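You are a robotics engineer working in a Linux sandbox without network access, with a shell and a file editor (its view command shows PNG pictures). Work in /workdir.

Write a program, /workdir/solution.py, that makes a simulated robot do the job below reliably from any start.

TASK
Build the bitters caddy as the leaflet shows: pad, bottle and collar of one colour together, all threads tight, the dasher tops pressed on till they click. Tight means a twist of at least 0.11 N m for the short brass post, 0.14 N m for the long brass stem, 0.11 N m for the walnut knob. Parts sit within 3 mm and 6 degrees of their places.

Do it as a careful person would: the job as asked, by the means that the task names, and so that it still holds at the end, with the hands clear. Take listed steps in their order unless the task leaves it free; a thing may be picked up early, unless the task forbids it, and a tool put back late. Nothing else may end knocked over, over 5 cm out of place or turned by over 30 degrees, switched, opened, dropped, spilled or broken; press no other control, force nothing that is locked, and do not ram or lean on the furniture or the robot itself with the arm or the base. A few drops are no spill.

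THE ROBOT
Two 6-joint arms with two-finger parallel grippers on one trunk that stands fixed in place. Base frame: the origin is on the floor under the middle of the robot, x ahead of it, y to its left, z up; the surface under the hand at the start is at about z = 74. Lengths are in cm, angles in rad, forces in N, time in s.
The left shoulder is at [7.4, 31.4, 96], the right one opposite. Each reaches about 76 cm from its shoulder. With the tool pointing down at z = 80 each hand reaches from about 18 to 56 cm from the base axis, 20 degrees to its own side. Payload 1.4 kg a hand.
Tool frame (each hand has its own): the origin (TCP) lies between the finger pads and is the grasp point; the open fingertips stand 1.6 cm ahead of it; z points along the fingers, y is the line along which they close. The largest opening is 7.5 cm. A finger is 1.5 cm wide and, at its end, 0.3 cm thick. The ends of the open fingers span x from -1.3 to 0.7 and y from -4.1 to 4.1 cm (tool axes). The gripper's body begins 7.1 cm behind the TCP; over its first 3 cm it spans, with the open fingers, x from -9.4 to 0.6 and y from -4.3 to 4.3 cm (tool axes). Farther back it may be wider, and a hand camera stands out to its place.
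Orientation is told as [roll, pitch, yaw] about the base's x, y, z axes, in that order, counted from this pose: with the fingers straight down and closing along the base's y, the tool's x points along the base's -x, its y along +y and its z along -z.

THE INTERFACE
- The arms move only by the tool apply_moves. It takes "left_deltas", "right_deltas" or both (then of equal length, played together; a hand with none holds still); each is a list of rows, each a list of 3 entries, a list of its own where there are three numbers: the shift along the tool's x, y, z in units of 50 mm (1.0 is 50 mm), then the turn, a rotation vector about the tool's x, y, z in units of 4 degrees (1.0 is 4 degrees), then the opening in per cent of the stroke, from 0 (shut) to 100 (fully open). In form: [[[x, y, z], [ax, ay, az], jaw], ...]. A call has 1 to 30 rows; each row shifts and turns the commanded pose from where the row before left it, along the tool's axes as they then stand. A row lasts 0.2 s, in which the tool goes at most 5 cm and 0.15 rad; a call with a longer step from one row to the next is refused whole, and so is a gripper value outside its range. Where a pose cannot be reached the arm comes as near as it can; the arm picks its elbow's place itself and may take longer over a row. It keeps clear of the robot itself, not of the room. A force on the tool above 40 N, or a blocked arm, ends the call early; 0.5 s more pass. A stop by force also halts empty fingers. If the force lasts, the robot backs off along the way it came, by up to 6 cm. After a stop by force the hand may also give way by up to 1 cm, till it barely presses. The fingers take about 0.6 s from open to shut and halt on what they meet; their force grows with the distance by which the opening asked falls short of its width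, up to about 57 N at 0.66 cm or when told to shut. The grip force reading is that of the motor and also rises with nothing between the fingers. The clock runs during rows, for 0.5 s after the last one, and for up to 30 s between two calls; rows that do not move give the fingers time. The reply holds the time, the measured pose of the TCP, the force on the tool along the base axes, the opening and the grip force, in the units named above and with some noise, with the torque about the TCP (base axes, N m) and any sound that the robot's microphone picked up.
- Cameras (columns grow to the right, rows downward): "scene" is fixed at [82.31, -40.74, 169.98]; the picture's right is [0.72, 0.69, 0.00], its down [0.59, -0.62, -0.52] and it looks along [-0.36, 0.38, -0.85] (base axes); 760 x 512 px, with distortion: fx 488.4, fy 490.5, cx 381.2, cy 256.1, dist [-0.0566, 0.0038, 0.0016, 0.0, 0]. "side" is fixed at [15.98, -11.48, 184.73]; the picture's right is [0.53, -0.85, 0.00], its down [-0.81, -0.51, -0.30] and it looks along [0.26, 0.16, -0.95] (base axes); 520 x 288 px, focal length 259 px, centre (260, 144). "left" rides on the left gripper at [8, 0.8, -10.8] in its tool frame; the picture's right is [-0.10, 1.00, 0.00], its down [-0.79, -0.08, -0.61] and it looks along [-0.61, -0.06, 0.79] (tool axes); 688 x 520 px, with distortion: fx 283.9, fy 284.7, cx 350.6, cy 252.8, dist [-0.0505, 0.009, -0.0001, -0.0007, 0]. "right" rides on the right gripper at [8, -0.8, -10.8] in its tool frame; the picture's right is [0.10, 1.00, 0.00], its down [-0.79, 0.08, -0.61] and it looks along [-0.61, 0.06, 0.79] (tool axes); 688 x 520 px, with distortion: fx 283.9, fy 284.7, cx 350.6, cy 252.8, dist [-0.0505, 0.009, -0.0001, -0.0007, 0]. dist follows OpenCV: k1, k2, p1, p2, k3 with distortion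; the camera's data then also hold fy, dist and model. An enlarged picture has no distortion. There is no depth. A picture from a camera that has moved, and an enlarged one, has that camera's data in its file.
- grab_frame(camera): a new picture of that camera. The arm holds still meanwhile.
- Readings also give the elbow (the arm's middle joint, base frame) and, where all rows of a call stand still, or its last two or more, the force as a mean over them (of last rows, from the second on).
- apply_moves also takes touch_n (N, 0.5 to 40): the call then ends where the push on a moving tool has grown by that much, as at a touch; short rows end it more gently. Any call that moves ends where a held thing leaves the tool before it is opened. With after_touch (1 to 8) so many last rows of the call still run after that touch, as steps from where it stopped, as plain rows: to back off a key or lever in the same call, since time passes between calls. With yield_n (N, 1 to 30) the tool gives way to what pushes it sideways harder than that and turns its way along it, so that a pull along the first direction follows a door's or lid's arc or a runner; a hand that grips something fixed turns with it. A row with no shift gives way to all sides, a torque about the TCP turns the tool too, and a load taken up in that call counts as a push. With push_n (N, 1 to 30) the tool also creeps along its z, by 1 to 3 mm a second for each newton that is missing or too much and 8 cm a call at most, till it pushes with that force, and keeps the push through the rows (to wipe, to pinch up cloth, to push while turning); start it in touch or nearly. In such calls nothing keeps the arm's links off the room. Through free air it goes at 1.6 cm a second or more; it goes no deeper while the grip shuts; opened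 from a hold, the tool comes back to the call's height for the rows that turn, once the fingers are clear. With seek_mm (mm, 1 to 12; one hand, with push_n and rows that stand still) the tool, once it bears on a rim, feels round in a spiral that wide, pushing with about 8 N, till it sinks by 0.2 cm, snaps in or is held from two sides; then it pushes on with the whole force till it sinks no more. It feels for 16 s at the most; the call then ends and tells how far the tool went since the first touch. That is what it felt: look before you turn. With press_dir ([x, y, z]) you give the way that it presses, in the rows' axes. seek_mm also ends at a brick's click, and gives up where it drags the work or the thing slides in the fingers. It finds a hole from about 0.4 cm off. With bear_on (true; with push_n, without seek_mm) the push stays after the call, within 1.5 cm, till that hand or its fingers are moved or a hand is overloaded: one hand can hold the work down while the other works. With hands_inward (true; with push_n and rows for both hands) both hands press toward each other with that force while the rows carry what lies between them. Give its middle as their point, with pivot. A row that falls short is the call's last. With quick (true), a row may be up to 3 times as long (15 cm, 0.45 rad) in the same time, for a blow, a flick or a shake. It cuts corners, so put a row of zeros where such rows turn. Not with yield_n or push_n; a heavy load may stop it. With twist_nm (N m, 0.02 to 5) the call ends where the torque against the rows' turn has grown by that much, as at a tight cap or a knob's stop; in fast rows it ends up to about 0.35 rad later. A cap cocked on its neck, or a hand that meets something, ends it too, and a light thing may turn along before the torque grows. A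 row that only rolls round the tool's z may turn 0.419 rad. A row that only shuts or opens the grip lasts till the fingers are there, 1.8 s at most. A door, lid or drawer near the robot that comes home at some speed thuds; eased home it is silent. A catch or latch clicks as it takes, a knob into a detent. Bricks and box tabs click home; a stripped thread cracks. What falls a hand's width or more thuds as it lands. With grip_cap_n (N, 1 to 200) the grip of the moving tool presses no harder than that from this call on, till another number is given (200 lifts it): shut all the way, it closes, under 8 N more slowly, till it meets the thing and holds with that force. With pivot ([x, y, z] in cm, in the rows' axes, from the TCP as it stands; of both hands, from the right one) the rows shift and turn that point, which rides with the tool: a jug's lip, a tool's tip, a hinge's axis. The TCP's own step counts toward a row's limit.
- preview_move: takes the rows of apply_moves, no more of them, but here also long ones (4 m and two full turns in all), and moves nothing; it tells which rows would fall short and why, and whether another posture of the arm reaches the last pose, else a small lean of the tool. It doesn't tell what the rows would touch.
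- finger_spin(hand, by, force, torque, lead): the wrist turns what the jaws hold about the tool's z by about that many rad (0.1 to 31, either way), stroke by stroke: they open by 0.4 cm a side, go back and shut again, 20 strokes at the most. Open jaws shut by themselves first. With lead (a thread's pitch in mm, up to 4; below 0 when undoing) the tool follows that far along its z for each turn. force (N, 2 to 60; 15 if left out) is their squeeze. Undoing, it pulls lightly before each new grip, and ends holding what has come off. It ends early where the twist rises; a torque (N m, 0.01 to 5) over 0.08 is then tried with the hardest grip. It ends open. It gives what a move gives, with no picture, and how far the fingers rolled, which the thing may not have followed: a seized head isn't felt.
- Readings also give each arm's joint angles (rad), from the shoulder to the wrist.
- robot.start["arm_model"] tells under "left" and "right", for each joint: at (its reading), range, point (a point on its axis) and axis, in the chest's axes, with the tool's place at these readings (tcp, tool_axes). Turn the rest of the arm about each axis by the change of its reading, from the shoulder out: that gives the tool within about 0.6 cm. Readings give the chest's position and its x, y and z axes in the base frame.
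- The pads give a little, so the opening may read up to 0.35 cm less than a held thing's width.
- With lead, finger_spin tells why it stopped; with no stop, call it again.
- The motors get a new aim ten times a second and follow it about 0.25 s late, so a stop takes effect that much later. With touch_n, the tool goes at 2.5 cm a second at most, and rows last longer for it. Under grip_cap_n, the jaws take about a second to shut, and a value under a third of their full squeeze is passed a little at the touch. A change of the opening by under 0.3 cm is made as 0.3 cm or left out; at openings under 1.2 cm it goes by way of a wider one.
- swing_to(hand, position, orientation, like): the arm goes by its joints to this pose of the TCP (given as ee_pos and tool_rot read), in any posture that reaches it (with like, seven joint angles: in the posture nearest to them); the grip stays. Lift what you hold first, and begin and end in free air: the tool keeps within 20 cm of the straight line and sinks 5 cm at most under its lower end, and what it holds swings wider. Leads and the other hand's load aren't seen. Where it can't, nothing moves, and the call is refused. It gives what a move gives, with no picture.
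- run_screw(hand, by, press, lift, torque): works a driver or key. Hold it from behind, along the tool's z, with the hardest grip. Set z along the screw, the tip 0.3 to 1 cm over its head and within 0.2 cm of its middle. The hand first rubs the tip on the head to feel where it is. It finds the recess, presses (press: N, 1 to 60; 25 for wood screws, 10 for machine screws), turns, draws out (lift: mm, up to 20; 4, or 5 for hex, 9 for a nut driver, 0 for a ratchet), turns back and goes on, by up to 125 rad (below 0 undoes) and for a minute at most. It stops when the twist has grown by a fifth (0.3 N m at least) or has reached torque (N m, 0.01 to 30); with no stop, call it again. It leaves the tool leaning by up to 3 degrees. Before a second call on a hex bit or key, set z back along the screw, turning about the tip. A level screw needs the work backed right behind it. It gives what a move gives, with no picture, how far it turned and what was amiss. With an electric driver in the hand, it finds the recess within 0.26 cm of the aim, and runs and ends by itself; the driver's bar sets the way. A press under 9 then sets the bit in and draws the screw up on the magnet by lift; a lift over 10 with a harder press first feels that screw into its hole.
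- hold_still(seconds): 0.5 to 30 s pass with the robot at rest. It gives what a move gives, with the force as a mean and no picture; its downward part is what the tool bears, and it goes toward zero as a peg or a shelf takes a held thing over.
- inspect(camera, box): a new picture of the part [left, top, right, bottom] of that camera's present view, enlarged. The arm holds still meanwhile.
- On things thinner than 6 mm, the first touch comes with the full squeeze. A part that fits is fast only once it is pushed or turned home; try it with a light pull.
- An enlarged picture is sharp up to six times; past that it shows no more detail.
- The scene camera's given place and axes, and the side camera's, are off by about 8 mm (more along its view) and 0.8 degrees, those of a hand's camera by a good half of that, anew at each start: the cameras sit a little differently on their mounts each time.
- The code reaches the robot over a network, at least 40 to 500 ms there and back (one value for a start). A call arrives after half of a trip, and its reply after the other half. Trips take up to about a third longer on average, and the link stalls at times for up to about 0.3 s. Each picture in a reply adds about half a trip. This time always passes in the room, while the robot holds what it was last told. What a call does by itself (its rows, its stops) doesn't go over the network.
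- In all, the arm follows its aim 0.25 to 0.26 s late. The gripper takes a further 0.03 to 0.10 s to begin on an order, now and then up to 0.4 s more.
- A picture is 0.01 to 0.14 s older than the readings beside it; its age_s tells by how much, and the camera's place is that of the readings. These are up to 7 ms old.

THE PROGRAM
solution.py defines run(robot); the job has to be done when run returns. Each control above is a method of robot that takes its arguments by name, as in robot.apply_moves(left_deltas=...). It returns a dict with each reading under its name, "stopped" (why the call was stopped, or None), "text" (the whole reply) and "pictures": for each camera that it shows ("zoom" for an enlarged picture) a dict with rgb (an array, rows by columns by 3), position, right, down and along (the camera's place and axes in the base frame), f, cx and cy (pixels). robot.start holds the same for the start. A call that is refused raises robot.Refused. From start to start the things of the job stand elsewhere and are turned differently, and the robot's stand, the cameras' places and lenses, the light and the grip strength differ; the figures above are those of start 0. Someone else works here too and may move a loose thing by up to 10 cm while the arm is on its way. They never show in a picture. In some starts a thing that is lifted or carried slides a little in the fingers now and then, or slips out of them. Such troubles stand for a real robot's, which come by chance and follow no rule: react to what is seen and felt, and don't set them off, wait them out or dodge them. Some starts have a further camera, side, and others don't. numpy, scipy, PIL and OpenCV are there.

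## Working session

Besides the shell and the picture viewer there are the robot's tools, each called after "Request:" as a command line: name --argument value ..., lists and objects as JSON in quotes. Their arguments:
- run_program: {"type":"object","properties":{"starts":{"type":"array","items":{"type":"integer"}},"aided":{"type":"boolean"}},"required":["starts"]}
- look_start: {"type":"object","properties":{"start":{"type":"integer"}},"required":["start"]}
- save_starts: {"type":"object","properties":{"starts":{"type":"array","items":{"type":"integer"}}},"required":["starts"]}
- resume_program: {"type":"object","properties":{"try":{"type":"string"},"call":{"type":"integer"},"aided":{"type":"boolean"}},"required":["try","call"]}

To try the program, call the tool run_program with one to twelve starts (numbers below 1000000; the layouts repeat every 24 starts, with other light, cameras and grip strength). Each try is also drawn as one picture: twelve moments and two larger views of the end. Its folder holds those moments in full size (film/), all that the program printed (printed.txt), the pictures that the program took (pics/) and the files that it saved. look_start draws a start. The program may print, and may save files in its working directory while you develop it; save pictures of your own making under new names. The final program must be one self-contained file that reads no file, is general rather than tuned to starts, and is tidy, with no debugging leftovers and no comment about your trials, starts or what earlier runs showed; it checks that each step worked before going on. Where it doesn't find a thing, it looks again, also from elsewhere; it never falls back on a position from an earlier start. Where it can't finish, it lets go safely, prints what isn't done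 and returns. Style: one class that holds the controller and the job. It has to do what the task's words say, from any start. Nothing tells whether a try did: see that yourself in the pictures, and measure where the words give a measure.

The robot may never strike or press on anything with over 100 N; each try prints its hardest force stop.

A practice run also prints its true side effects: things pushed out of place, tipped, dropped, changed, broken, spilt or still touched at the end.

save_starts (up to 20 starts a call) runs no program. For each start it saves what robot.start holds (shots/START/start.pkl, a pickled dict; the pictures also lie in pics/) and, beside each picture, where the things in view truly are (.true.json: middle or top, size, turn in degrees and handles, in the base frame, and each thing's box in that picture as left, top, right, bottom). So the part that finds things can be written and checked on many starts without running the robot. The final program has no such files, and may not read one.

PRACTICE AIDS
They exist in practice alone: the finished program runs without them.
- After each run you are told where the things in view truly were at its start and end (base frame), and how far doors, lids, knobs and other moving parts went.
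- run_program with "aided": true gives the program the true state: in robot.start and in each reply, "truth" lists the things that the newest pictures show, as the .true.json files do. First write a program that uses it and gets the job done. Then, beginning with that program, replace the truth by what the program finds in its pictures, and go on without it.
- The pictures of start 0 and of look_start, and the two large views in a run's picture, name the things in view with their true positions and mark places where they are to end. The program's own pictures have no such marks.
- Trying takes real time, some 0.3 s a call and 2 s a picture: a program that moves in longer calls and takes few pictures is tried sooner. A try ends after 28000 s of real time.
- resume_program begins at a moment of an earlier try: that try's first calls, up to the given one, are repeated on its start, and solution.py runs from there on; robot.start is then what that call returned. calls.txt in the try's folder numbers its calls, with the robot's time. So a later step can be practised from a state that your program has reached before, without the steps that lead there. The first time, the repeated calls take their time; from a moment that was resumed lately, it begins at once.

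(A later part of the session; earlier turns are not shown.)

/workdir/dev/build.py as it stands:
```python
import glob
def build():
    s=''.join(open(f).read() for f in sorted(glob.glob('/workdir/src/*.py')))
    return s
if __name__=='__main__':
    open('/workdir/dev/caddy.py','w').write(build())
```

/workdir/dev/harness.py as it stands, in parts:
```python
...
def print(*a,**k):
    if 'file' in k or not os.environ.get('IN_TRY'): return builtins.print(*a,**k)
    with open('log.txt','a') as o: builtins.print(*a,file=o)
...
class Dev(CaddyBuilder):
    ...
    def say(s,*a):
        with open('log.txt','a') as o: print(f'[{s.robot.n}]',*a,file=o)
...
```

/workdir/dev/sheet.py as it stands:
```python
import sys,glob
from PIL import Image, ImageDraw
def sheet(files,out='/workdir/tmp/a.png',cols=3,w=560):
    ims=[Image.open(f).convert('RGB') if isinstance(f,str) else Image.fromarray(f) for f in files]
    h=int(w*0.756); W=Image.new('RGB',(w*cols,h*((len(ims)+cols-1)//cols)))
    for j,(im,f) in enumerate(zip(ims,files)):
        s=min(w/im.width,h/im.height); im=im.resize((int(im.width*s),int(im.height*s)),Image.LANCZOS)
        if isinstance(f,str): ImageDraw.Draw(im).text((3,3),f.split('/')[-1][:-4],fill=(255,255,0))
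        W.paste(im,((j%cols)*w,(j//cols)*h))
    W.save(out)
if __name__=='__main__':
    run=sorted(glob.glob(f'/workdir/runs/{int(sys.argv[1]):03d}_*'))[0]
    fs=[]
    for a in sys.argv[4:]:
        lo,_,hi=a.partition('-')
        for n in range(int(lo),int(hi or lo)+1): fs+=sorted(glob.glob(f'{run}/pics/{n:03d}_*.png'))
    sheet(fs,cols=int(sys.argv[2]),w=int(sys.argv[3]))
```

View /workdir/tmp/a.png

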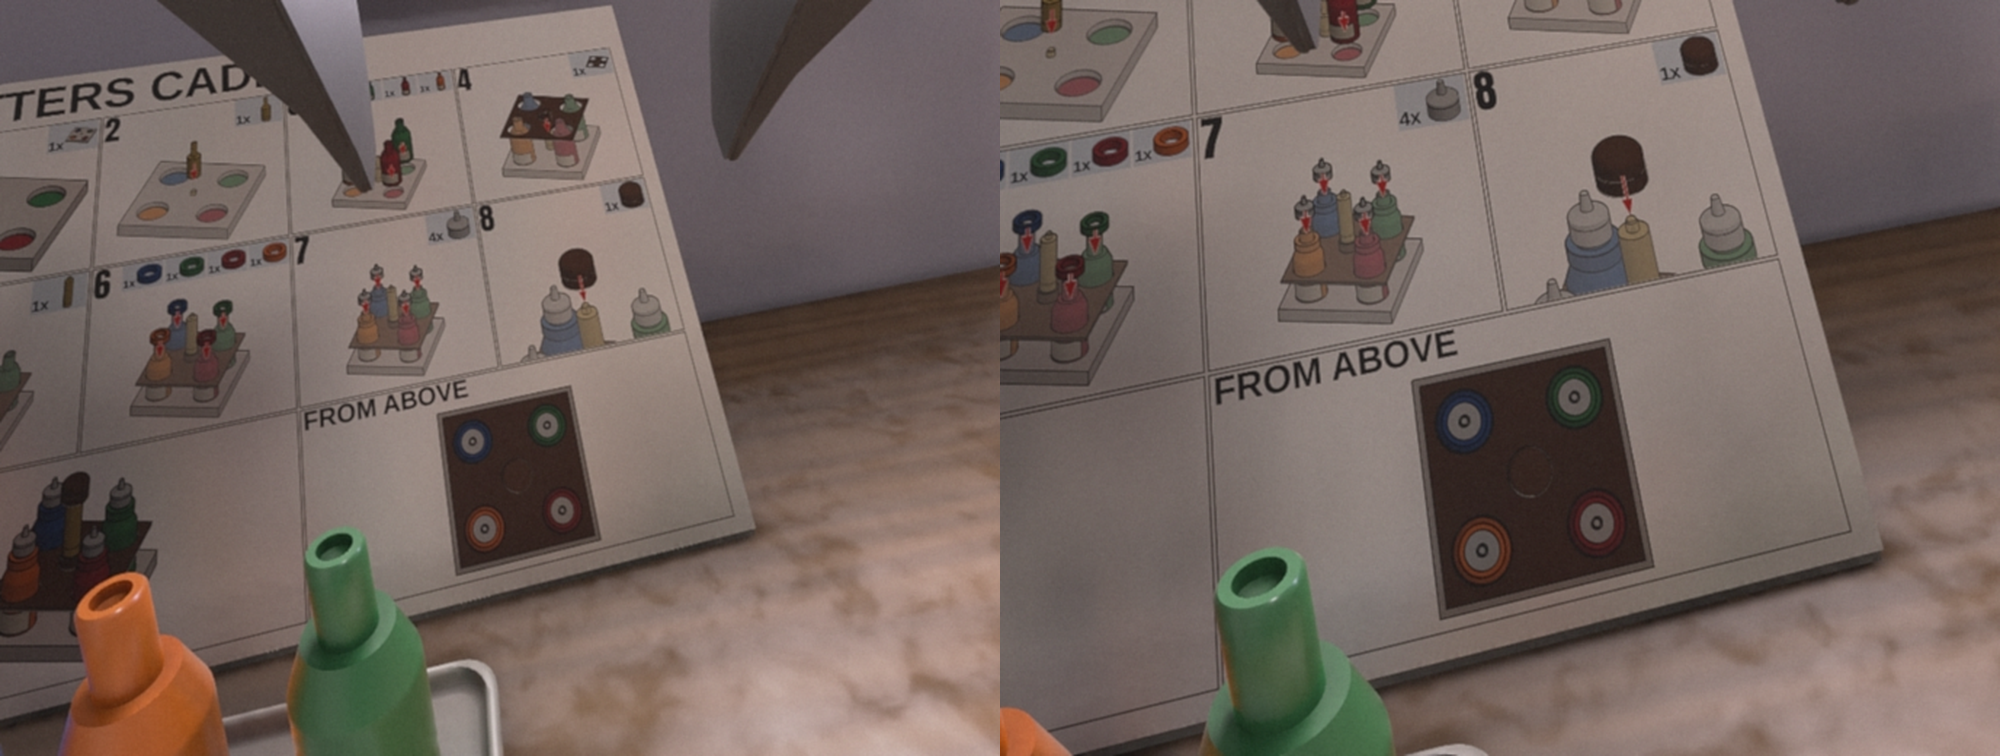

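Request:
run_program --starts '[160,161,162,163,164,165,166,167,168,169,170,171]'

```text
start 160: the program ran to its end; ended at 2553 s after 959 calls; force stops 0; side effects: none; picture: runs/035_start160/film.png
truly, at the start (base frame, cm): marble caddy base middle [54.4, 2.5, 75.4], turned 47.0 degrees; walnut gallery plate middle [58.8, -32.8, 75.4], turned -91.0 degrees; orange bitters bottle middle [61.3, 33.3, 79.9], turned -90.0 degrees; orange neck collar middle [46.9, 36.6, 75.0], turned -96.0 degrees; red bitters bottle middle [61.3, 45.7, 79.9], turned -90.0 degrees; red neck collar middle [52.8, 27.1, 75.0], turned -90.0 degrees; green bitters bottle middle [61.3, 27.1, 79.9], turned -90.0 degrees; green neck collar middle [48.5, 44.9, 75.0], turned -162.0 degrees; blue bitters bottle middle [58.4, 39.0, 79.9], turned -70.0 degrees; blue neck collar middle [52.8, 33.3, 75.0], turned -90.0 degrees; short brass post middle [57.0, -44.7, 77.6], turned -91.0 degrees; long brass stem middle [62.5, -44.9, 78.4], turned -91.0 degrees; walnut knob middle [46.5, -45.0, 75.8], turned -91.0 degrees; steel dasher top middle [42.2, 43.9, 76.0], turned 52.0 degrees; steel dasher top middle [26.9, 34.9, 75.5], turned 135.0 degrees; steel dasher top middle [35.6, -24.0, 75.5], turned 101.0 degrees
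truly, at the end (base frame, cm): marble caddy base middle [31.7, 0.6, 75.4], turned 49.0 degrees; walnut gallery plate middle [31.8, 0.7, 80.5], turned -42.0 degrees; orange bitters bottle middle [32.1, -5.1, 80.6], turned -145.0 degrees; orange neck collar middle [32.1, -5.1, 83.9], turned 87.0 degrees; red bitters bottle middle [37.5, 1.1, 80.6], turned -145.0 degrees; red neck collar middle [37.5, 1.1, 84.0], turned 50.0 degrees; green bitters bottle middle [31.4, 6.4, 80.6], turned -117.0 degrees; green neck collar middle [31.3, 6.4, 84.0], turned 156.0 degrees; blue bitters bottle middle [25.9, 0.3, 80.6], turned -137.0 degrees; blue neck collar middle [25.9, 0.4, 83.9], turned -162.0 degrees; short brass post middle [31.7, 0.6, 79.1], turned -16.0 degrees; long brass stem middle [31.7, 0.6, 85.3], turned -40.0 degrees; walnut knob middle [31.7, 0.6, 89.7], turned 76.0 degrees; steel dasher top middle [37.5, 1.1, 86.3], turned -138.0 degrees; steel dasher top middle [32.1, -5.1, 86.3], turned 17.0 degrees; steel dasher top middle [31.4, 6.4, 86.3], turned -171.0 degrees
Setback: the arm can't go that way
Setback: the plate isn't where it was
The caddy is built.

start 161: the program ran to its end; ended at 2373 s after 974 calls; force stops 0; side effects: none; picture: runs/035_start161/film.png
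truly, at the start (base frame, cm): marble caddy base middle [45.9, 16.6, 75.4], turned -168.0 degrees; walnut gallery plate middle [58.1, -14.8, 75.4], turned -91.0 degrees; orange bitters bottle middle [61.4, 48.1, 79.9], turned -89.0 degrees; orange neck collar middle [50.3, 55.2, 75.0], turned -34.0 degrees; red bitters bottle middle [61.3, 60.5, 79.9], turned -89.0 degrees; red neck collar middle [53.0, 41.9, 75.0], turned -89.0 degrees; green bitters bottle middle [61.5, 41.9, 79.9], turned -89.0 degrees; green neck collar middle [52.8, 60.4, 75.0], turned -89.0 degrees; blue bitters bottle middle [61.4, 54.3, 79.9], turned -89.0 degrees; blue neck collar middle [52.9, 48.1, 75.0], turned -89.0 degrees; short brass post middle [58.0, -27.6, 75.4], turned 119.0 degrees; long brass stem middle [61.9, -26.8, 78.4], turned -91.0 degrees; walnut knob middle [45.9, -27.1, 75.8], turned -91.0 degrees; steel dasher top middle [45.4, 54.2, 76.0], turned -89.0 degrees; steel dasher top middle [45.5, 44.9, 76.0], turned -89.0 degrees; steel dasher top middle [43.4, -10.3, 76.0], turned 63.0 degrees
truly, at the end (base frame, cm): marble caddy base middle [31.7, 1.0, 75.4], turned -139.0 degrees; walnut gallery plate middle [31.7, 1.1, 80.5], turned -51.0 degrees; orange bitters bottle middle [32.1, 6.8, 80.6], turned -141.0 degrees; orange neck collar middle [32.0, 6.8, 84.0], turned -70.0 degrees; red bitters bottle middle [25.9, 1.6, 80.6], turned 161.0 degrees; red neck collar middle [25.9, 1.6, 83.9], turned -153.0 degrees; green bitters bottle middle [31.3, -4.6, 80.6], turned -154.0 degrees; green neck collar middle [31.3, -4.6, 83.9], turned 179.0 degrees; blue bitters bottle middle [37.4, 0.5, 80.6], turned -155.0 degrees; blue neck collar middle [37.4, 0.5, 83.9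], turned -162.0 degrees; short brass post middle [31.7, 1.0, 79.1], turned 102.0 degrees; long brass stem middle [31.7, 1.0, 85.3], turned -60.0 degrees; walnut knob middle [31.7, 1.0, 89.7], turned 4.0 degrees; steel dasher top middle [25.9, 1.6, 86.3], turned -171.0 degrees; steel dasher top middle [31.3, -4.6, 86.3], turned -92.0 degrees; steel dasher top middle [32.1, 6.8, 86.3], turned -137.0 degrees
The caddy is built.

start 162: the program ran to its end; ended at 2440 s after 1019 calls; force stops 0; side effects: none; picture: runs/035_start162/film.png
truly, at the start (base frame, cm): marble caddy base middle [47.1, 1.9, 75.4], turned 141.0 degrees; walnut gallery plate middle [58.3, -26.1, 75.4], turned -90.0 degrees; orange bitters bottle middle [61.3, 38.3, 79.9], turned -90.0 degrees; orange neck collar middle [52.8, 44.5, 75.0], turned -90.0 degrees; red bitters bottle middle [61.3, 50.7, 79.9], turned -90.0 degrees; red neck collar middle [50.7, 30.7, 75.0], turned -71.0 degrees; green bitters bottle middle [61.3, 32.1, 79.9], turned -90.0 degrees; green neck collar middle [52.8, 50.7, 75.0], turned -90.0 degrees; blue bitters bottle middle [58.5, 45.1, 79.9], turned 99.0 degrees; blue neck collar middle [55.9, 37.1, 75.0], turned -112.0 degrees; short brass post middle [52.6, -38.5, 75.4], turned -125.0 degrees; long brass stem middle [62.3, -38.1, 78.4], turned -90.0 degrees; walnut knob middle [46.3, -38.6, 75.8], turned -90.0 degrees; steel dasher top middle [45.3, 44.5, 76.0], turned -90.0 degrees; steel dasher top middle [45.3, 35.2, 76.0], turned -90.0 degrees; steel dasher top middle [35.7, -19.9, 75.5], turned -86.0 degrees
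truly, at the end (base frame, cm): marble caddy base middle [32.8, 0.0, 75.4], turned 138.0 degrees; walnut gallery plate middle [32.7, 0.0, 80.5], turned -45.0 degrees; orange bitters bottle middle [38.5, 0.2, 80.6], turned -133.0 degrees; orange neck collar middle [38.5, 0.3, 83.9], turned -122.0 degrees; red bitters bottle middle [32.5, 5.9, 80.6], turned -151.0 degrees; red neck collar middle [32.5, 5.9, 84.0], turned -60.0 degrees; green bitters bottle middle [26.9, -0.2, 80.6], turned -134.0 degrees; green neck collar middle [26.9, -0.2, 83.9], turned -163.0 degrees; blue bitters bottle middle [33.0, -5.8, 80.6], turned 24.0 degrees; blue neck collar middle [32.9, -5.8, 84.0], turned 177.0 degrees; short brass post middle [32.8, 0.0, 79.1], turned 81.0 degrees; long brass stem middle [32.8, 0.0, 85.3], turned -59.0 degrees; walnut knob middle [32.8, 0.0, 89.7], turned 23.0 degrees; steel dasher top middle [32.5, 5.9, 86.3], turned -153.0 degrees; steel dasher top middle [38.5, 0.2, 86.3], turned -17.0 degrees; steel dasher top middle [33.0, -5.8, 86.3], turned -40.0 degrees
Setback: the green bottle doesn't go on
Setback: stopped in row 14 (right hand): the held thing left the tool; the commanded pose is now the measured one
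The caddy is built.

start 163: the program ran to its end; ended at 2437 s after 953 calls; force stops 0; side effects: none; picture: runs/035_start163/film.png
truly, at the start (base frame, cm): marble caddy base middle [41.9, 10.0, 75.4], turned -134.0 degrees; walnut gallery plate middle [57.9, -24.7, 75.4], turned 91.0 degrees; orange bitters bottle middle [61.3, 38.3, 79.9], turned -90.0 degrees; orange neck collar middle [49.6, 43.6, 75.0], turned -84.0 degrees; red bitters bottle middle [61.3, 50.7, 79.9], turned -90.0 degrees; red neck collar middle [50.0, 32.5, 75.0], turned -166.0 degrees; green bitters bottle middle [61.3, 32.1, 79.9], turned -90.0 degrees; green neck collar middle [55.2, 50.9, 75.0], turned -132.0 degrees; blue bitters bottle middle [61.3, 44.5, 79.9], turned -90.0 degrees; blue neck collar middle [52.8, 38.3, 75.0], turned -90.0 degrees; short brass post middle [54.7, -38.5, 75.4], turned 42.0 degrees; long brass stem middle [62.6, -38.0, 78.4], turned -92.0 degrees; walnut knob middle [46.6, -38.0, 75.8], turned -92.0 degrees; steel dasher top middle [45.3, 44.5, 76.0], turned -90.0 degrees; steel dasher top middle [45.3, 35.2, 76.0], turned -90.0 degrees; steel dasher top middle [46.6, -30.3, 76.0], turned -175.0 degrees
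truly, at the end (base frame, cm): marble caddy base middle [30.5, 0.8, 75.4], turned -133.0 degrees; walnut gallery plate middle [30.4, 0.8, 80.5], turned 136.0 degrees; orange bitters bottle middle [30.1, 6.6, 80.6], turned -131.0 degrees; orange neck collar middle [30.1, 6.7, 84.0], turned -49.0 degrees; red bitters bottle middle [24.6, 0.7, 80.6], turned 179.0 degrees; red neck collar middle [24.6, 0.7, 83.9], turned 153.0 degrees; green bitters bottle middle [30.6, -5.0, 80.6], turned -143.0 degrees; green neck collar middle [30.6, -4.9, 83.9], turned 158.0 degrees; blue bitters bottle middle [36.2, 1.0, 80.6], turned -146.0 degrees; blue neck collar middle [36.1, 1.1, 83.9], turned -160.0 degrees; short brass post middle [30.5, 0.8, 79.1], turned 35.0 degrees; long brass stem middle [30.5, 0.8, 85.3], turned -45.0 degrees; walnut knob middle [30.5, 0.8, 89.7], turned 43.0 degrees; steel dasher top middle [30.2, 6.6, 86.3], turned -100.0 degrees; steel dasher top middle [24.6, 0.7, 86.3], turned -176.0 degrees; steel dasher top middle [36.2, 1.0, 86.3], turned 176.0 degrees
The caddy is built.

start 164: the program ran to its end; ended at 2603 s after 1051 calls; force stops 0; side effects: none; picture: runs/035_start164/film.png
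truly, at the start (base frame, cm): marble caddy base middle [54.1, 1.4, 75.4], turned -34.0 degrees; walnut gallery plate middle [58.9, -29.4, 75.4], turned -94.0 degrees; orange bitters bottle middle [61.3, 33.3, 79.9], turned -90.0 degrees; orange neck collar middle [52.8, 39.5, 75.0], turned -90.0 degrees; red bitters bottle middle [61.3, 45.7, 79.9], turned -90.0 degrees; red neck collar middle [50.9, 25.8, 75.0], turned -95.0 degrees; green bitters bottle middle [61.3, 27.1, 79.9], turned -90.0 degrees; green neck collar middle [52.8, 45.7, 75.0], turned -90.0 degrees; blue bitters bottle middle [61.3, 39.5, 79.9], turned -90.0 degrees; blue neck collar middle [49.5, 30.9, 75.0], turned 93.0 degrees; short brass post middle [48.9, -24.9, 75.4], turned 118.0 degrees; long brass stem middle [61.1, -42.8, 78.4], turned -93.0 degrees; walnut knob middle [45.1, -42.6, 75.8], turned -93.0 degrees; steel dasher top middle [29.8, 44.6, 75.5], turned -174.0 degrees; steel dasher top middle [45.3, 30.2, 76.0], turned -90.0 degrees; steel dasher top middle [35.1, -26.4, 75.5], turned 57.0 degrees
truly, at the end (base frame, cm): marble caddy base middle [32.4, -0.3, 75.4], turned -43.0 degrees; walnut gallery plate middle [32.4, -0.3, 80.5], turned -44.0 degrees; orange bitters bottle middle [26.6, -0.4, 80.6], turned -144.0 degrees; orange neck collar middle [26.6, -0.4, 83.9], turned -88.0 degrees; red bitters bottle middle [32.6, -6.0, 80.6], turned -160.0 degrees; red neck collar middle [32.7, -6.1, 84.0], turned 151.0 degrees; green bitters bottle middle [38.2, -0.1, 80.6], turned -134.0 degrees; green neck collar middle [38.2, 0.0, 83.9], turned -129.0 degrees; blue bitters bottle middle [32.2, 5.5, 80.6], turned -139.0 degrees; blue neck collar middle [32.1, 5.6,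 83.9], turned 54.0 degrees; short brass post middle [32.4, -0.3, 79.1], turned 70.0 degrees; long brass stem middle [32.4, -0.3, 85.3], turned -47.0 degrees; walnut knob middle [32.4, -0.3, 89.7], turned 39.0 degrees; steel dasher top middle [32.6, -6.0, 86.3], turned 9.0 degrees; steel dasher top middle [26.6, -0.4, 86.3], turned -106.0 degrees; steel dasher top middle [32.2, 5.5, 86.3], turned -149.0 degrees
Setback: stopped in row 8 (left hand): the held thing left the tool; the commanded pose is now the measured one
Setback: the plate doesn't go on
Setback: the plate doesn't go on
Setback: the plate doesn't go on
The caddy is built.

start 165: the program ran to its end; ended at 2526 s after 1044 calls; force stops 0; side effects: none; picture: runs/035_start165/film.png
truly, at the start (base frame, cm): marble caddy base middle [42.1, 8.5, 75.4], turned -91.0 degrees; walnut gallery plate middle [59.7, -31.3, 75.4], turned -93.0 degrees; orange bitters bottle middle [61.4, 33.0, 79.9], turned -92.0 degrees; orange neck collar middle [50.2, 38.1, 75.0], turned 179.0 degrees; red bitters bottle middle [61.9, 45.4, 79.9], turned -92.0 degrees; red neck collar middle [49.5, 26.2, 75.0], turned -180.0 degrees; green bitters bottle middle [61.2, 26.8, 79.9], turned -92.0 degrees; green neck collar middle [53.4, 45.7, 75.0], turned -92.0 degrees; blue bitters bottle middle [61.6, 39.2, 79.9], turned -92.0 degrees; blue neck collar middle [50.0, 33.2, 75.0], turned -172.0 degrees; short brass post middle [53.8, -43.6, 75.4], turned -132.0 degrees; long brass stem middle [63.0, -43.6, 78.4], turned -93.0 degrees; walnut knob middle [47.0, -43.1, 75.8], turned -93.0 degrees; steel dasher top middle [45.7, 39.7, 76.0], turned -92.0 degrees; steel dasher top middle [45.3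, 30.5, 76.0], turned -92.0 degrees; steel dasher top middle [33.3, -29.2, 75.5], turned -21.0 degrees
truly, at the end (base frame, cm): marble caddy base middle [33.0, 0.6, 75.4], turned -135.0 degrees; walnut gallery plate middle [33.0, 0.6, 80.5], turned -47.0 degrees; orange bitters bottle middle [33.1, 6.5, 80.6], turned -135.0 degrees; orange neck collar middle [33.1, 6.5, 83.9], turned -165.0 degrees; red bitters bottle middle [27.3, 0.6, 80.6], turned -173.0 degrees; red neck collar middle [27.3, 0.7, 83.9], turned 150.0 degrees; green bitters bottle middle [33.0, -5.1, 80.6], turned -147.0 degrees; green neck collar middle [32.9, -5.1, 83.9], turned -148.0 degrees; blue bitters bottle middle [38.7, 0.5, 80.6], turned -136.0 degrees; blue neck collar middle [38.7, 0.5, 84.0], turned 87.0 degrees; short brass post middle [33.0, 0.6, 79.1], turned -143.0 degrees; long brass stem middle [33.0, 0.6, 85.3], turned -61.0 degrees; walnut knob middle [33.0, 0.6, 89.7], turned 21.0 degrees; steel dasher top middle [33.0, -5.1, 86.3], turned 164.0 degrees; steel dasher top middle [38.7, 0.5, 86.3], turned 178.0 degrees; steel dasher top middle [33.1, 6.5, 86.3], turned 83.0 degrees
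Setback: stopped in row 8 (right hand): the held thing left the tool; the commanded pose is now the measured one
Setback: the plate isn't where it was
Setback: the plate doesn't go on
The caddy is built.

start 166: the program ran to its end; ended at 2411 s after 1002 calls; force stops 0; side effects: none; picture: runs/035_start166/film.png
truly, at the start (base frame, cm): marble caddy base middle [51.0, 8.9, 75.4], turned 36.0 degrees; walnut gallery plate middle [58.3, -26.1, 75.4], turned -90.0 degrees; orange bitters bottle middle [61.3, 38.3, 79.9], turned -90.0 degrees; orange neck collar middle [55.1, 45.8, 75.0], turned -173.0 degrees; red bitters bottle middle [61.3, 50.7, 79.9], turned -90.0 degrees; red neck collar middle [52.8, 32.1, 75.0], turned -90.0 degrees; green bitters bottle middle [61.3, 32.1, 79.9], turned -90.0 degrees; green neck collar middle [52.8, 50.7, 75.0], turned -90.0 degrees; blue bitters bottle middle [61.3, 44.5, 79.9], turned -90.0 degrees; blue neck collar middle [52.8, 38.3, 75.0], turned -90.0 degrees; short brass post middle [50.3, -38.8, 75.4], turned 84.0 degrees; long brass stem middle [62.3, -38.1, 78.4], turned -90.0 degrees; walnut knob middle [46.3, -38.6, 75.8], turned -90.0 degrees; steel dasher top middle [45.3, 44.5, 76.0], turned -90.0 degrees; steel dasher top middle [45.3, 35.2, 76.0], turned -90.0 degrees; steel dasher top middle [34.2, -19.6, 75.5], turned -120.0 degrees
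truly, at the end (base frame, cm): marble caddy base middle [32.7, 0.2, 75.4], turned 45.0 degrees; walnut gallery plate middle [32.6, 0.3, 80.5], turned -46.0 degrees; orange bitters bottle middle [32.7, -5.5, 80.6], turned -143.0 degrees; orange neck collar middle [32.8, -5.5, 83.9], turned 151.0 degrees; red bitters bottle middle [38.5, 0.3, 80.6], turned -147.0 degrees; red neck collar middle [38.4, 0.4, 83.9], turned -123.0 degrees; green bitters bottle middle [32.5, 6.0, 80.6], turned -137.0 degrees; green neck collar middle [32.5, 6.1, 83.9], turned -31.0 degrees; blue bitters bottle middle [26.9, 0.2, 80.6], turned -165.0 degrees; blue neck collar middle [26.8, 0.2, 83.9], turned 167.0 degrees; short brass post middle [32.7, 0.2, 79.1], turned 57.0 degrees; long brass stem middle [32.7, 0.2, 85.3], turned -58.0 degrees; walnut knob middle [32.7, 0.2, 89.7], turned 44.0 degrees; steel dasher top middle [32.7, -5.5, 86.3], turned 99.0 degrees; steel dasher top middle [38.5, 0.3, 86.3], turned -88.0 degrees; steel dasher top middle [32.5, 6.0, 86.3], turned -57.0 degrees
The caddy is built.

start 167: the program ran to its end; ended at 2480 s after 1055 calls; force stops 0; side effects: none; picture: runs/035_start167/film.png
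truly, at the start (base frame, cm): marble caddy base middle [48.6, 13.1, 75.4], turned -118.0 degrees; walnut gallery plate middle [58.1, -28.9, 75.4], turned -92.0 degrees; orange bitters bottle middle [61.3, 38.3, 79.9], turned -90.0 degrees; orange neck collar middle [52.8, 44.5, 75.0], turned -90.0 degrees; red bitters bottle middle [61.3, 50.7, 79.9], turned -90.0 degrees; red neck collar middle [52.8, 32.1, 75.0], turned -90.0 degrees; green bitters bottle middle [61.3, 32.1, 79.9], turned -90.0 degrees; green neck collar middle [52.8, 50.7, 75.0], turned -90.0 degrees; blue bitters bottle middle [61.3, 44.5, 79.9], turned -90.0 degrees; blue neck collar middle [52.8, 38.3, 75.0], turned -90.0 degrees; short brass post middle [51.8, -42.2, 75.4], turned 38.0 degrees; long brass stem middle [61.7, -41.1, 78.4], turned -92.0 degrees; walnut knob middle [45.7, -41.0, 75.8], turned -92.0 degrees; steel dasher top middle [42.3, 49.2, 76.0], turned 99.0 degrees; steel dasher top middle [45.3, 35.2, 76.0], turned -90.0 degrees; steel dasher top middle [35.1, -26.4, 75.5], turned 73.0 degrees
truly, at the end (base frame, cm): marble caddy base middle [33.4, 1.0, 75.4], turned -133.0 degrees; walnut gallery plate middle [33.4, 0.9, 80.5], turned -44.0 degrees; orange bitters bottle middle [33.1, 6.7, 80.6], turned -133.0 degrees; orange neck collar middle [33.1, 6.6, 83.9], turned -39.0 degrees; red bitters bottle middle [27.6, 0.7, 80.6], turned -169.0 degrees; red neck collar middle [27.6, 0.7, 83.9], turned -116.0 degrees; green bitters bottle middle [33.6, -4.7, 80.6], turned -152.0 degrees; green neck collar middle [33.6, -4.7, 84.0], turned -148.0 degrees; blue bitters bottle middle [39.2, 1.1, 80.6], turned -150.0 degrees; blue neck collar middle [39.2, 1.1, 83.9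], turned -142.0 degrees; short brass post middle [33.4, 1.0, 79.1], turned -101.0 degrees; long brass stem middle [33.4, 1.0, 85.3], turned -41.0 degrees; walnut knob middle [33.4, 1.0, 89.7], turned 31.0 degrees; steel dasher top middle [33.6, -4.7, 86.3], turned 99.0 degrees; steel dasher top middle [27.6, 0.7, 86.3], turned -177.0 degrees; steel dasher top middle [39.2, 1.1, 86.3], turned 46.0 degrees
Setback: stopped in row 9 (right hand): the held thing left the tool; the commanded pose is now the measured one
Setback: the blue collar isn't where it was
Setback: the green collar doesn't go on
The caddy is built.

start 168: the program ran to its end; ended at 2263 s after 966 calls; force stops 0; side effects: none; picture: runs/035_start168/film.png
truly, at the start (base frame, cm): marble caddy base middle [43.2, 9.0, 75.4], turned 157.0 degrees; walnut gallery plate middle [58.6, -26.2, 75.4], turned -87.0 degrees; orange bitters bottle middle [61.3, 38.3, 79.9], turned -90.0 degrees; orange neck collar middle [46.7, 47.4, 75.0], turned -41.0 degrees; red bitters bottle middle [61.3, 50.7, 79.9], turned -90.0 degrees; red neck collar middle [56.3, 30.8, 75.0], turned 93.0 degrees; green bitters bottle middle [61.3, 32.1, 79.9], turned -90.0 degrees; green neck collar middle [52.8, 50.7, 75.0], turned -90.0 degrees; blue bitters bottle middle [61.3, 44.5, 79.9], turned -90.0 degrees; blue neck collar middle [50.6, 36.5, 75.0], turned 147.0 degrees; short brass post middle [57.7, -38.2, 77.6], turned -87.0 degrees; long brass stem middle [63.2, -37.9, 78.4], turned -87.0 degrees; walnut knob middle [47.2, -39.3, 75.8], turned -87.0 degrees; steel dasher top middle [27.2, 38.8, 75.5], turned 37.0 degrees; steel dasher top middle [45.3, 35.2, 76.0], turned -90.0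 degrees; steel dasher top middle [35.4, -24.6, 75.5], turned 101.0 degrees
truly, at the end (base frame, cm): marble caddy base middle [33.2, -0.2, 75.4], turned 138.0 degrees; walnut gallery plate middle [33.1, -0.1, 80.5], turned -44.0 degrees; orange bitters bottle middle [38.9, 0.2, 80.6], turned -133.0 degrees; orange neck collar middle [38.9, 0.3, 84.0], turned -142.0 degrees; red bitters bottle middle [32.8, 5.7, 80.6], turned -159.0 degrees; red neck collar middle [32.7, 5.7, 83.9], turned 156.0 degrees; green bitters bottle middle [27.4, -0.4, 80.6], turned -146.0 degrees; green neck collar middle [27.4, -0.3, 83.9], turned -83.0 degrees; blue bitters bottle middle [33.4, -5.9, 80.6], turned -163.0 degrees; blue neck collar middle [33.4, -5.9, 83.9], turned 5.0 degrees; short brass post middle [33.2, -0.2, 79.1], turned -4.0 degrees; long brass stem middle [33.2, -0.1, 85.3], turned -47.0 degrees; walnut knob middle [33.2, -0.1, 89.7], turned 95.0 degrees; steel dasher top middle [32.8, 5.7, 86.3], turned -33.0 degrees; steel dasher top middle [38.9, 0.2, 86.3], turned -176.0 degrees; steel dasher top middle [33.4, -5.9, 86.3], turned 137.0 degrees
Setback: stopped in row 8 (left hand): the held thing left the tool; the commanded pose is now the measured one
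Setback: the plate doesn't go on
The caddy is built.

start 169: the program ran to its end; ended at 2394 s after 955 calls; force stops 0; side effects: none; picture: runs/035_start169/film.png
truly, at the start (base frame, cm): marble caddy base middle [45.0, 6.4, 75.4], turned -133.0 degrees; walnut gallery plate middle [58.3, -26.1, 75.4], turned -90.0 degrees; orange bitters bottle middle [61.3, 37.9, 79.9], turned -92.0 degrees; orange neck collar middle [52.9, 44.3, 75.0], turned -92.0 degrees; red bitters bottle middle [61.6, 50.3, 79.9], turned -92.0 degrees; red neck collar middle [50.2, 31.2, 75.0], turned -80.0 degrees; green bitters bottle middle [61.1, 31.7, 79.9], turned -92.0 degrees; green neck collar middle [53.1, 50.5, 75.0], turned -92.0 degrees; blue bitters bottle middle [61.4, 44.1, 79.9], turned -92.0 degrees; blue neck collar middle [52.8, 38.1, 75.0], turned -92.0 degrees; short brass post middle [51.0, -39.1, 75.4], turned -102.0 degrees; long brass stem middle [62.3, -38.1, 78.4], turned -90.0 degrees; walnut knob middle [46.3, -38.6, 75.8], turned -90.0 degrees; steel dasher top middle [45.4, 44.5, 76.0], turned -92.0 degrees; steel dasher top middle [45.2, 35.2, 76.0], turned -92.0 degrees; steel dasher top middle [45.3, -29.4, 76.0], turned 112.0 degrees
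truly, at the end (base frame, cm): marble caddy base middle [31.8, 0.8, 75.4], turned -133.0 degrees; walnut gallery plate middle [31.7, 0.8, 80.5], turned -45.0 degrees; orange bitters bottle middle [31.5, 6.6, 80.6], turned -139.0 degrees; orange neck collar middle [31.5, 6.6, 84.0], turned -31.0 degrees; red bitters bottle middle [26.0, 0.7, 80.6], turned 178.0 degrees; red neck collar middle [26.0, 0.7, 83.9], turned -123.0 degrees; green bitters bottle middle [31.9, -5.0, 80.6], turned -136.0 degrees; green neck collar middle [31.9, -4.9, 83.9], turned -150.0 degrees; blue bitters bottle middle [37.5, 0.9, 80.6], turned -150.0 degrees; blue neck collar middle [37.5, 0.9, 83.9], turned -179.0 degrees; short brass post middle [31.8, 0.8, 79.1], turned 74.0 degrees; long brass stem middle [31.8, 0.8, 85.3], turned -60.0 degrees; walnut knob middle [31.8, 0.8, 89.7], turned 68.0 degrees; steel dasher top middle [31.5, 6.6, 86.3], turned -102.0 degrees; steel dasher top middle [26.0, 0.7, 86.3], turned 179.0 degrees; steel dasher top middle [31.9, -5.0, 86.3], turned 174.0 degrees
The caddy is built.

start 170: the program ran to its end; ended at 2225 s after 943 calls; force stops 0; side effects: none; picture: runs/035_start170/film.png
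truly, at the start (base frame, cm): marble caddy base middle [52.8, 13.8, 75.4], turned 173.0 degrees; walnut gallery plate middle [60.2, -21.1, 75.4], turned -92.0 degrees; orange bitters bottle middle [61.3, 43.1, 79.9], turned -91.0 degrees; orange neck collar middle [50.0, 49.4, 75.0], turned 107.0 degrees; red bitters bottle middle [61.5, 55.5, 79.9], turned -91.0 degrees; red neck collar middle [52.6, 37.1, 75.0], turned -91.0 degrees; green bitters bottle middle [61.1, 36.9, 79.9], turned -91.0 degrees; green neck collar middle [53.0, 55.7, 75.0], turned -91.0 degrees; blue bitters bottle middle [61.4, 49.3, 79.9], turned -91.0 degrees; blue neck collar middle [52.8, 43.3, 75.0], turned -91.0 degrees; short brass post middle [58.3, -33.0, 77.6], turned -92.0 degrees; long brass stem middle [63.8, -33.2, 78.4], turned -92.0 degrees; walnut knob middle [47.8, -33.2, 75.8], turned -92.0 degrees; steel dasher top middle [45.0, 54.2, 76.0], turned 132.0 degrees; steel dasher top middle [45.2, 40.3, 76.0], turned -91.0 degrees; steel dasher top middle [35.4, -21.2, 75.5], turned 173.0 degrees
truly, at the end (base frame, cm): marble caddy base middle [30.7, 0.2, 75.4], turned 138.0 degrees; walnut gallery plate middle [30.7, 0.3, 80.5], turned -44.0 degrees; orange bitters bottle middle [36.5, 0.4, 80.6], turned -148.0 degrees; orange neck collar middle [36.5, 0.5, 83.9], turned -126.0 degrees; red bitters bottle middle [30.4, 6.1, 80.6], turned -176.0 degrees; red neck collar middle [30.5, 6.1, 83.9], turned -136.0 degrees; green bitters bottle middle [24.9, 0.1, 80.6], turned -161.0 degrees; green neck collar middle [24.9, 0.1, 83.9], turned -178.0 degrees; blue bitters bottle middle [30.9, -5.5, 80.6], turned -165.0 degrees; blue neck collar middle [30.9, -5.6, 83.9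], turned -173.0 degrees; short brass post middle [30.7, 0.2, 79.1], turned -24.0 degrees; long brass stem middle [30.7, 0.2, 85.3], turned -59.0 degrees; walnut knob middle [30.7, 0.2, 89.7], turned -4.0 degrees; steel dasher top middle [30.4, 6.1, 86.3], turned 145.0 degrees; steel dasher top middle [24.9, 0.1, 86.3], turned 179.0 degrees; steel dasher top middle [36.5, 0.4, 86.3], turned -82.0 degrees
Setback: the orange bottle doesn't go on
The caddy is built.

start 171: the program ran to its end; ended at 2523 s after 1071 calls; force stops 0; side effects: none; picture: runs/035_start171/film.png
truly, at the start (base frame, cm): marble caddy base middle [52.1, 3.4, 75.4], turned 119.0 degrees; walnut gallery plate middle [58.6, -30.4, 75.4], turned -90.0 degrees; orange bitters bottle middle [61.3, 33.3, 79.9], turned -90.0 degrees; orange neck collar middle [52.8, 39.5, 75.0], turned -90.0 degrees; red bitters bottle middle [61.3, 45.7, 79.9], turned -90.0 degrees; red neck collar middle [55.8, 25.8, 75.0], turned -118.0 degrees; green bitters bottle middle [61.3, 27.1, 79.9], turned -90.0 degrees; green neck collar middle [52.8, 45.7, 75.0], turned -90.0 degrees; blue bitters bottle middle [61.3, 39.5, 79.9], turned -90.0 degrees; blue neck collar middle [50.7, 32.3, 75.0], turned -166.0 degrees; short brass post middle [52.8, -42.3, 75.4], turned 56.0 degrees; long brass stem middle [62.6, -42.4, 78.4], turned -90.0 degrees; walnut knob middle [46.6, -42.9, 75.8], turned -90.0 degrees; steel dasher top middle [46.3, 44.8, 76.0], turned -50.0 degrees; steel dasher top middle [45.3, 30.2, 76.0], turned -90.0 degrees; steel dasher top middle [45.8, -24.2, 76.0], turned -116.0 degrees
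truly, at the end (base frame, cm): marble caddy base middle [31.2, 0.0, 75.4], turned 136.0 degrees; walnut gallery plate middle [31.2, 0.0, 80.5], turned -46.0 degrees; orange bitters bottle middle [37.0, 0.1, 80.6], turned -132.0 degrees; orange neck collar middle [36.9, 0.1, 84.0], turned -75.0 degrees; red bitters bottle middle [31.1, 5.8, 80.6], turned -150.0 degrees; red neck collar middle [31.1, 5.8, 84.0], turned -154.0 degrees; green bitters bottle middle [25.3, -0.1, 80.6], turned -146.0 degrees; green neck collar middle [25.3, 0.0, 83.9], turned -88.0 degrees; blue bitters bottle middle [31.2, -5.8, 80.6], turned -138.0 degrees; blue neck collar middle [31.2, -5.8, 83.9], turned 19.0 degrees; short brass post middle [31.2, 0.0, 79.1], turned 48.0 degrees; long brass stem middle [31.2, 0.0, 85.3], turned -48.0 degrees; walnut knob middle [31.2, 0.0, 89.7], turned 89.0 degrees; steel dasher top middle [37.0, 0.1, 86.3], turned 9.0 degrees; steel dasher top middle [31.1, 5.8, 86.3], turned -158.0 degrees; steel dasher top middle [31.2, -5.8, 86.3], turned -73.0 degrees
Setback: stopped in row 9 (right hand): the held thing left the tool; the commanded pose is now the measured one
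Setback: something is in the hand's way
Setback: something is in the hand's way
Setback: the knob hasn't caught its thread
The caddy is built.
```

```bash
cd /workdir; ls runs/035_start160/film; python3 - <<'E'
import sys,glob; sys.path.insert(0,'/workdir/dev')
import os; os.chdir('/workdir/dev')
from sheet import sheet
fs=[sorted(glob.glob(f'/workdir/runs/035_start{s}/pics/*zoom.png'),key=lambda f:int(os.path.basename(f).split('_')[0]))[-1] for s in range(160,172)]
sheet(fs,cols=4,w=440)
E
head -5 runs/035_start164/calls.txt | cut -c1-300; for s in 162 164 165 167 168 171; do echo == $s; grep -n "left the tool" runs/035_start$s/calls.txt | cut -c1-250; done
```

```text
00_0s.png
01_58s.png
02_116s.png
03_220s.png
04_347s.png
05_547s.png
06_895s.png
07_1111s.png
08_1373s.png
09_1690s.png
10_2079s.png
11_2553s.png
1 3.3 s apply_moves
2 6.8 s apply_moves
3 8.1 s apply_moves
4 8.3 s inspect
5 10.4 s apply_moves
== 162
== 164
== 165
== 167
== 168
== 171
```

View /workdir/tmp/a.png

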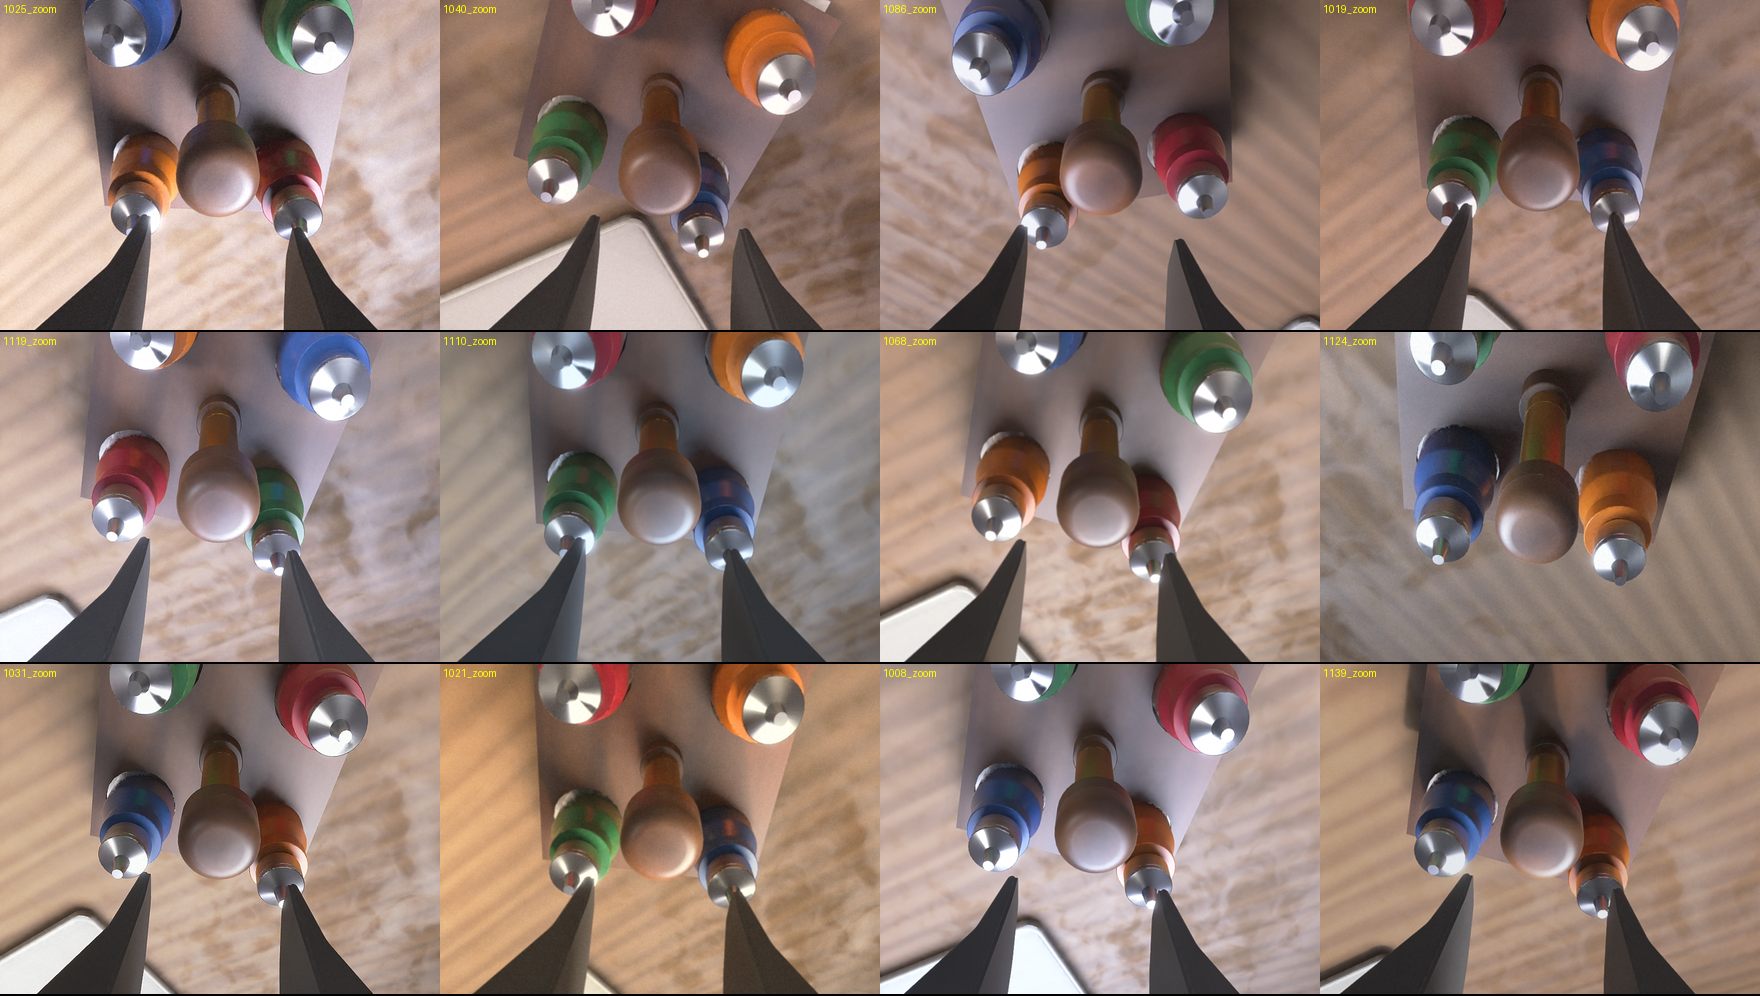

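View /workdir/runs/035_start171/film.png

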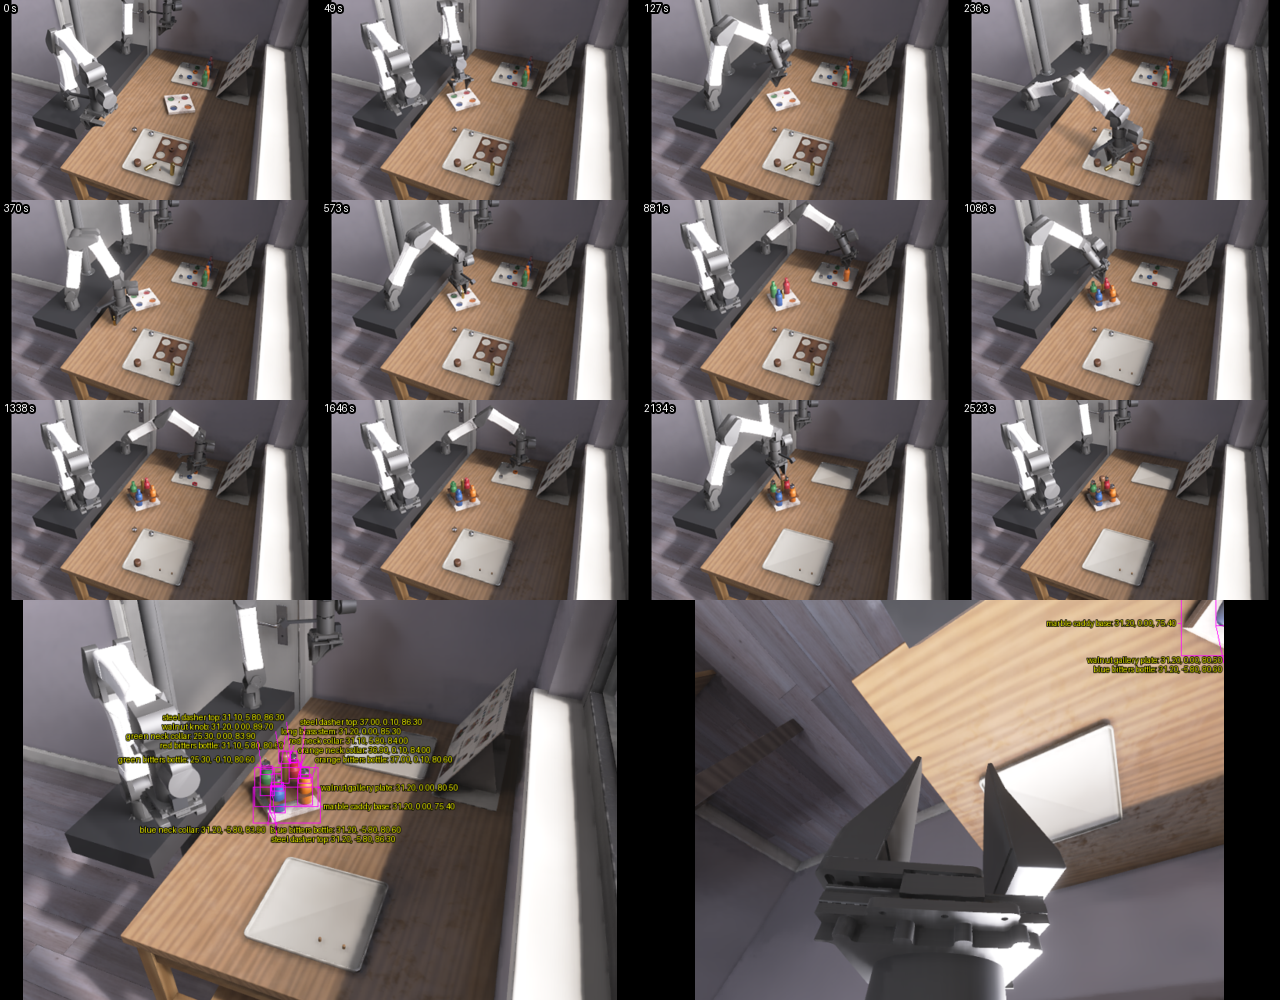

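```bash
cd /workdir; for s in 160 162 164 165 167 168 171; do echo == $s; grep -v "apply_moves$\|inspect$\|swing_to$" runs/035_start$s/calls.txt | cut -c1-200|head; done; cat runs/035_start171/printed.txt; grep -l "left the tool" runs/03[013]_*/log.txt | while read f; do echo $f; grep -B3 "STOPPED.*left the tool" $f | cut -c1-150; done
```

```text
== 160
== 162
== 164
== 165
== 167
== 168
== 171
Setback: stopped in row 9 (right hand): the held thing left the tool; the commanded pose is now the measured one
Setback: something is in the hand's way
Setback: something is in the hand's way
Setback: the knob hasn't caught its thread
The caddy is built.
runs/030_start96/log.txt
[960]   stroke 12 3.55 0.19
[968]   stroke 13 1.05 0.44
[969]   stroke 13 1.25 0.34
[970] STOPPED stopped in row 4 (right hand): the held thing left the tool; the commanded pose is now the measured one
--
[982]   stroke 0 3.15 -0.03
[990]   stroke 1 1.05 0.35
[991]   stroke 1 1.25 0.29
[992] STOPPED stopped in row 4 (right hand): the held thing left the tool; the commanded pose is now the measured one
runs/033_start129/log.txt
[996]   stroke 12 2.1 0.17
[997]   stroke 12 3.15 0.13
[1005]   stroke 13 1.05 0.04
[1006] STOPPED stopped in row 1 (right hand): the held thing left the tool; the commanded pose is now the measured one
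```

```bash
cd /workdir; cp solution.py tmp/final_v1.py; cat > tmp/driver.py <<'E'
import sys; sys.path.insert(0,'/workdir/dev')
from harness import *
def run(robot):
    d=Dev(robot)
    try: d.build()
    except Exception: d.say(traceback.format_exc()); print(traceback.format_exc()[-300:])
E
cp tmp/driver.py solution.py; python3 dev/build.py
```

```text
(no output)
```

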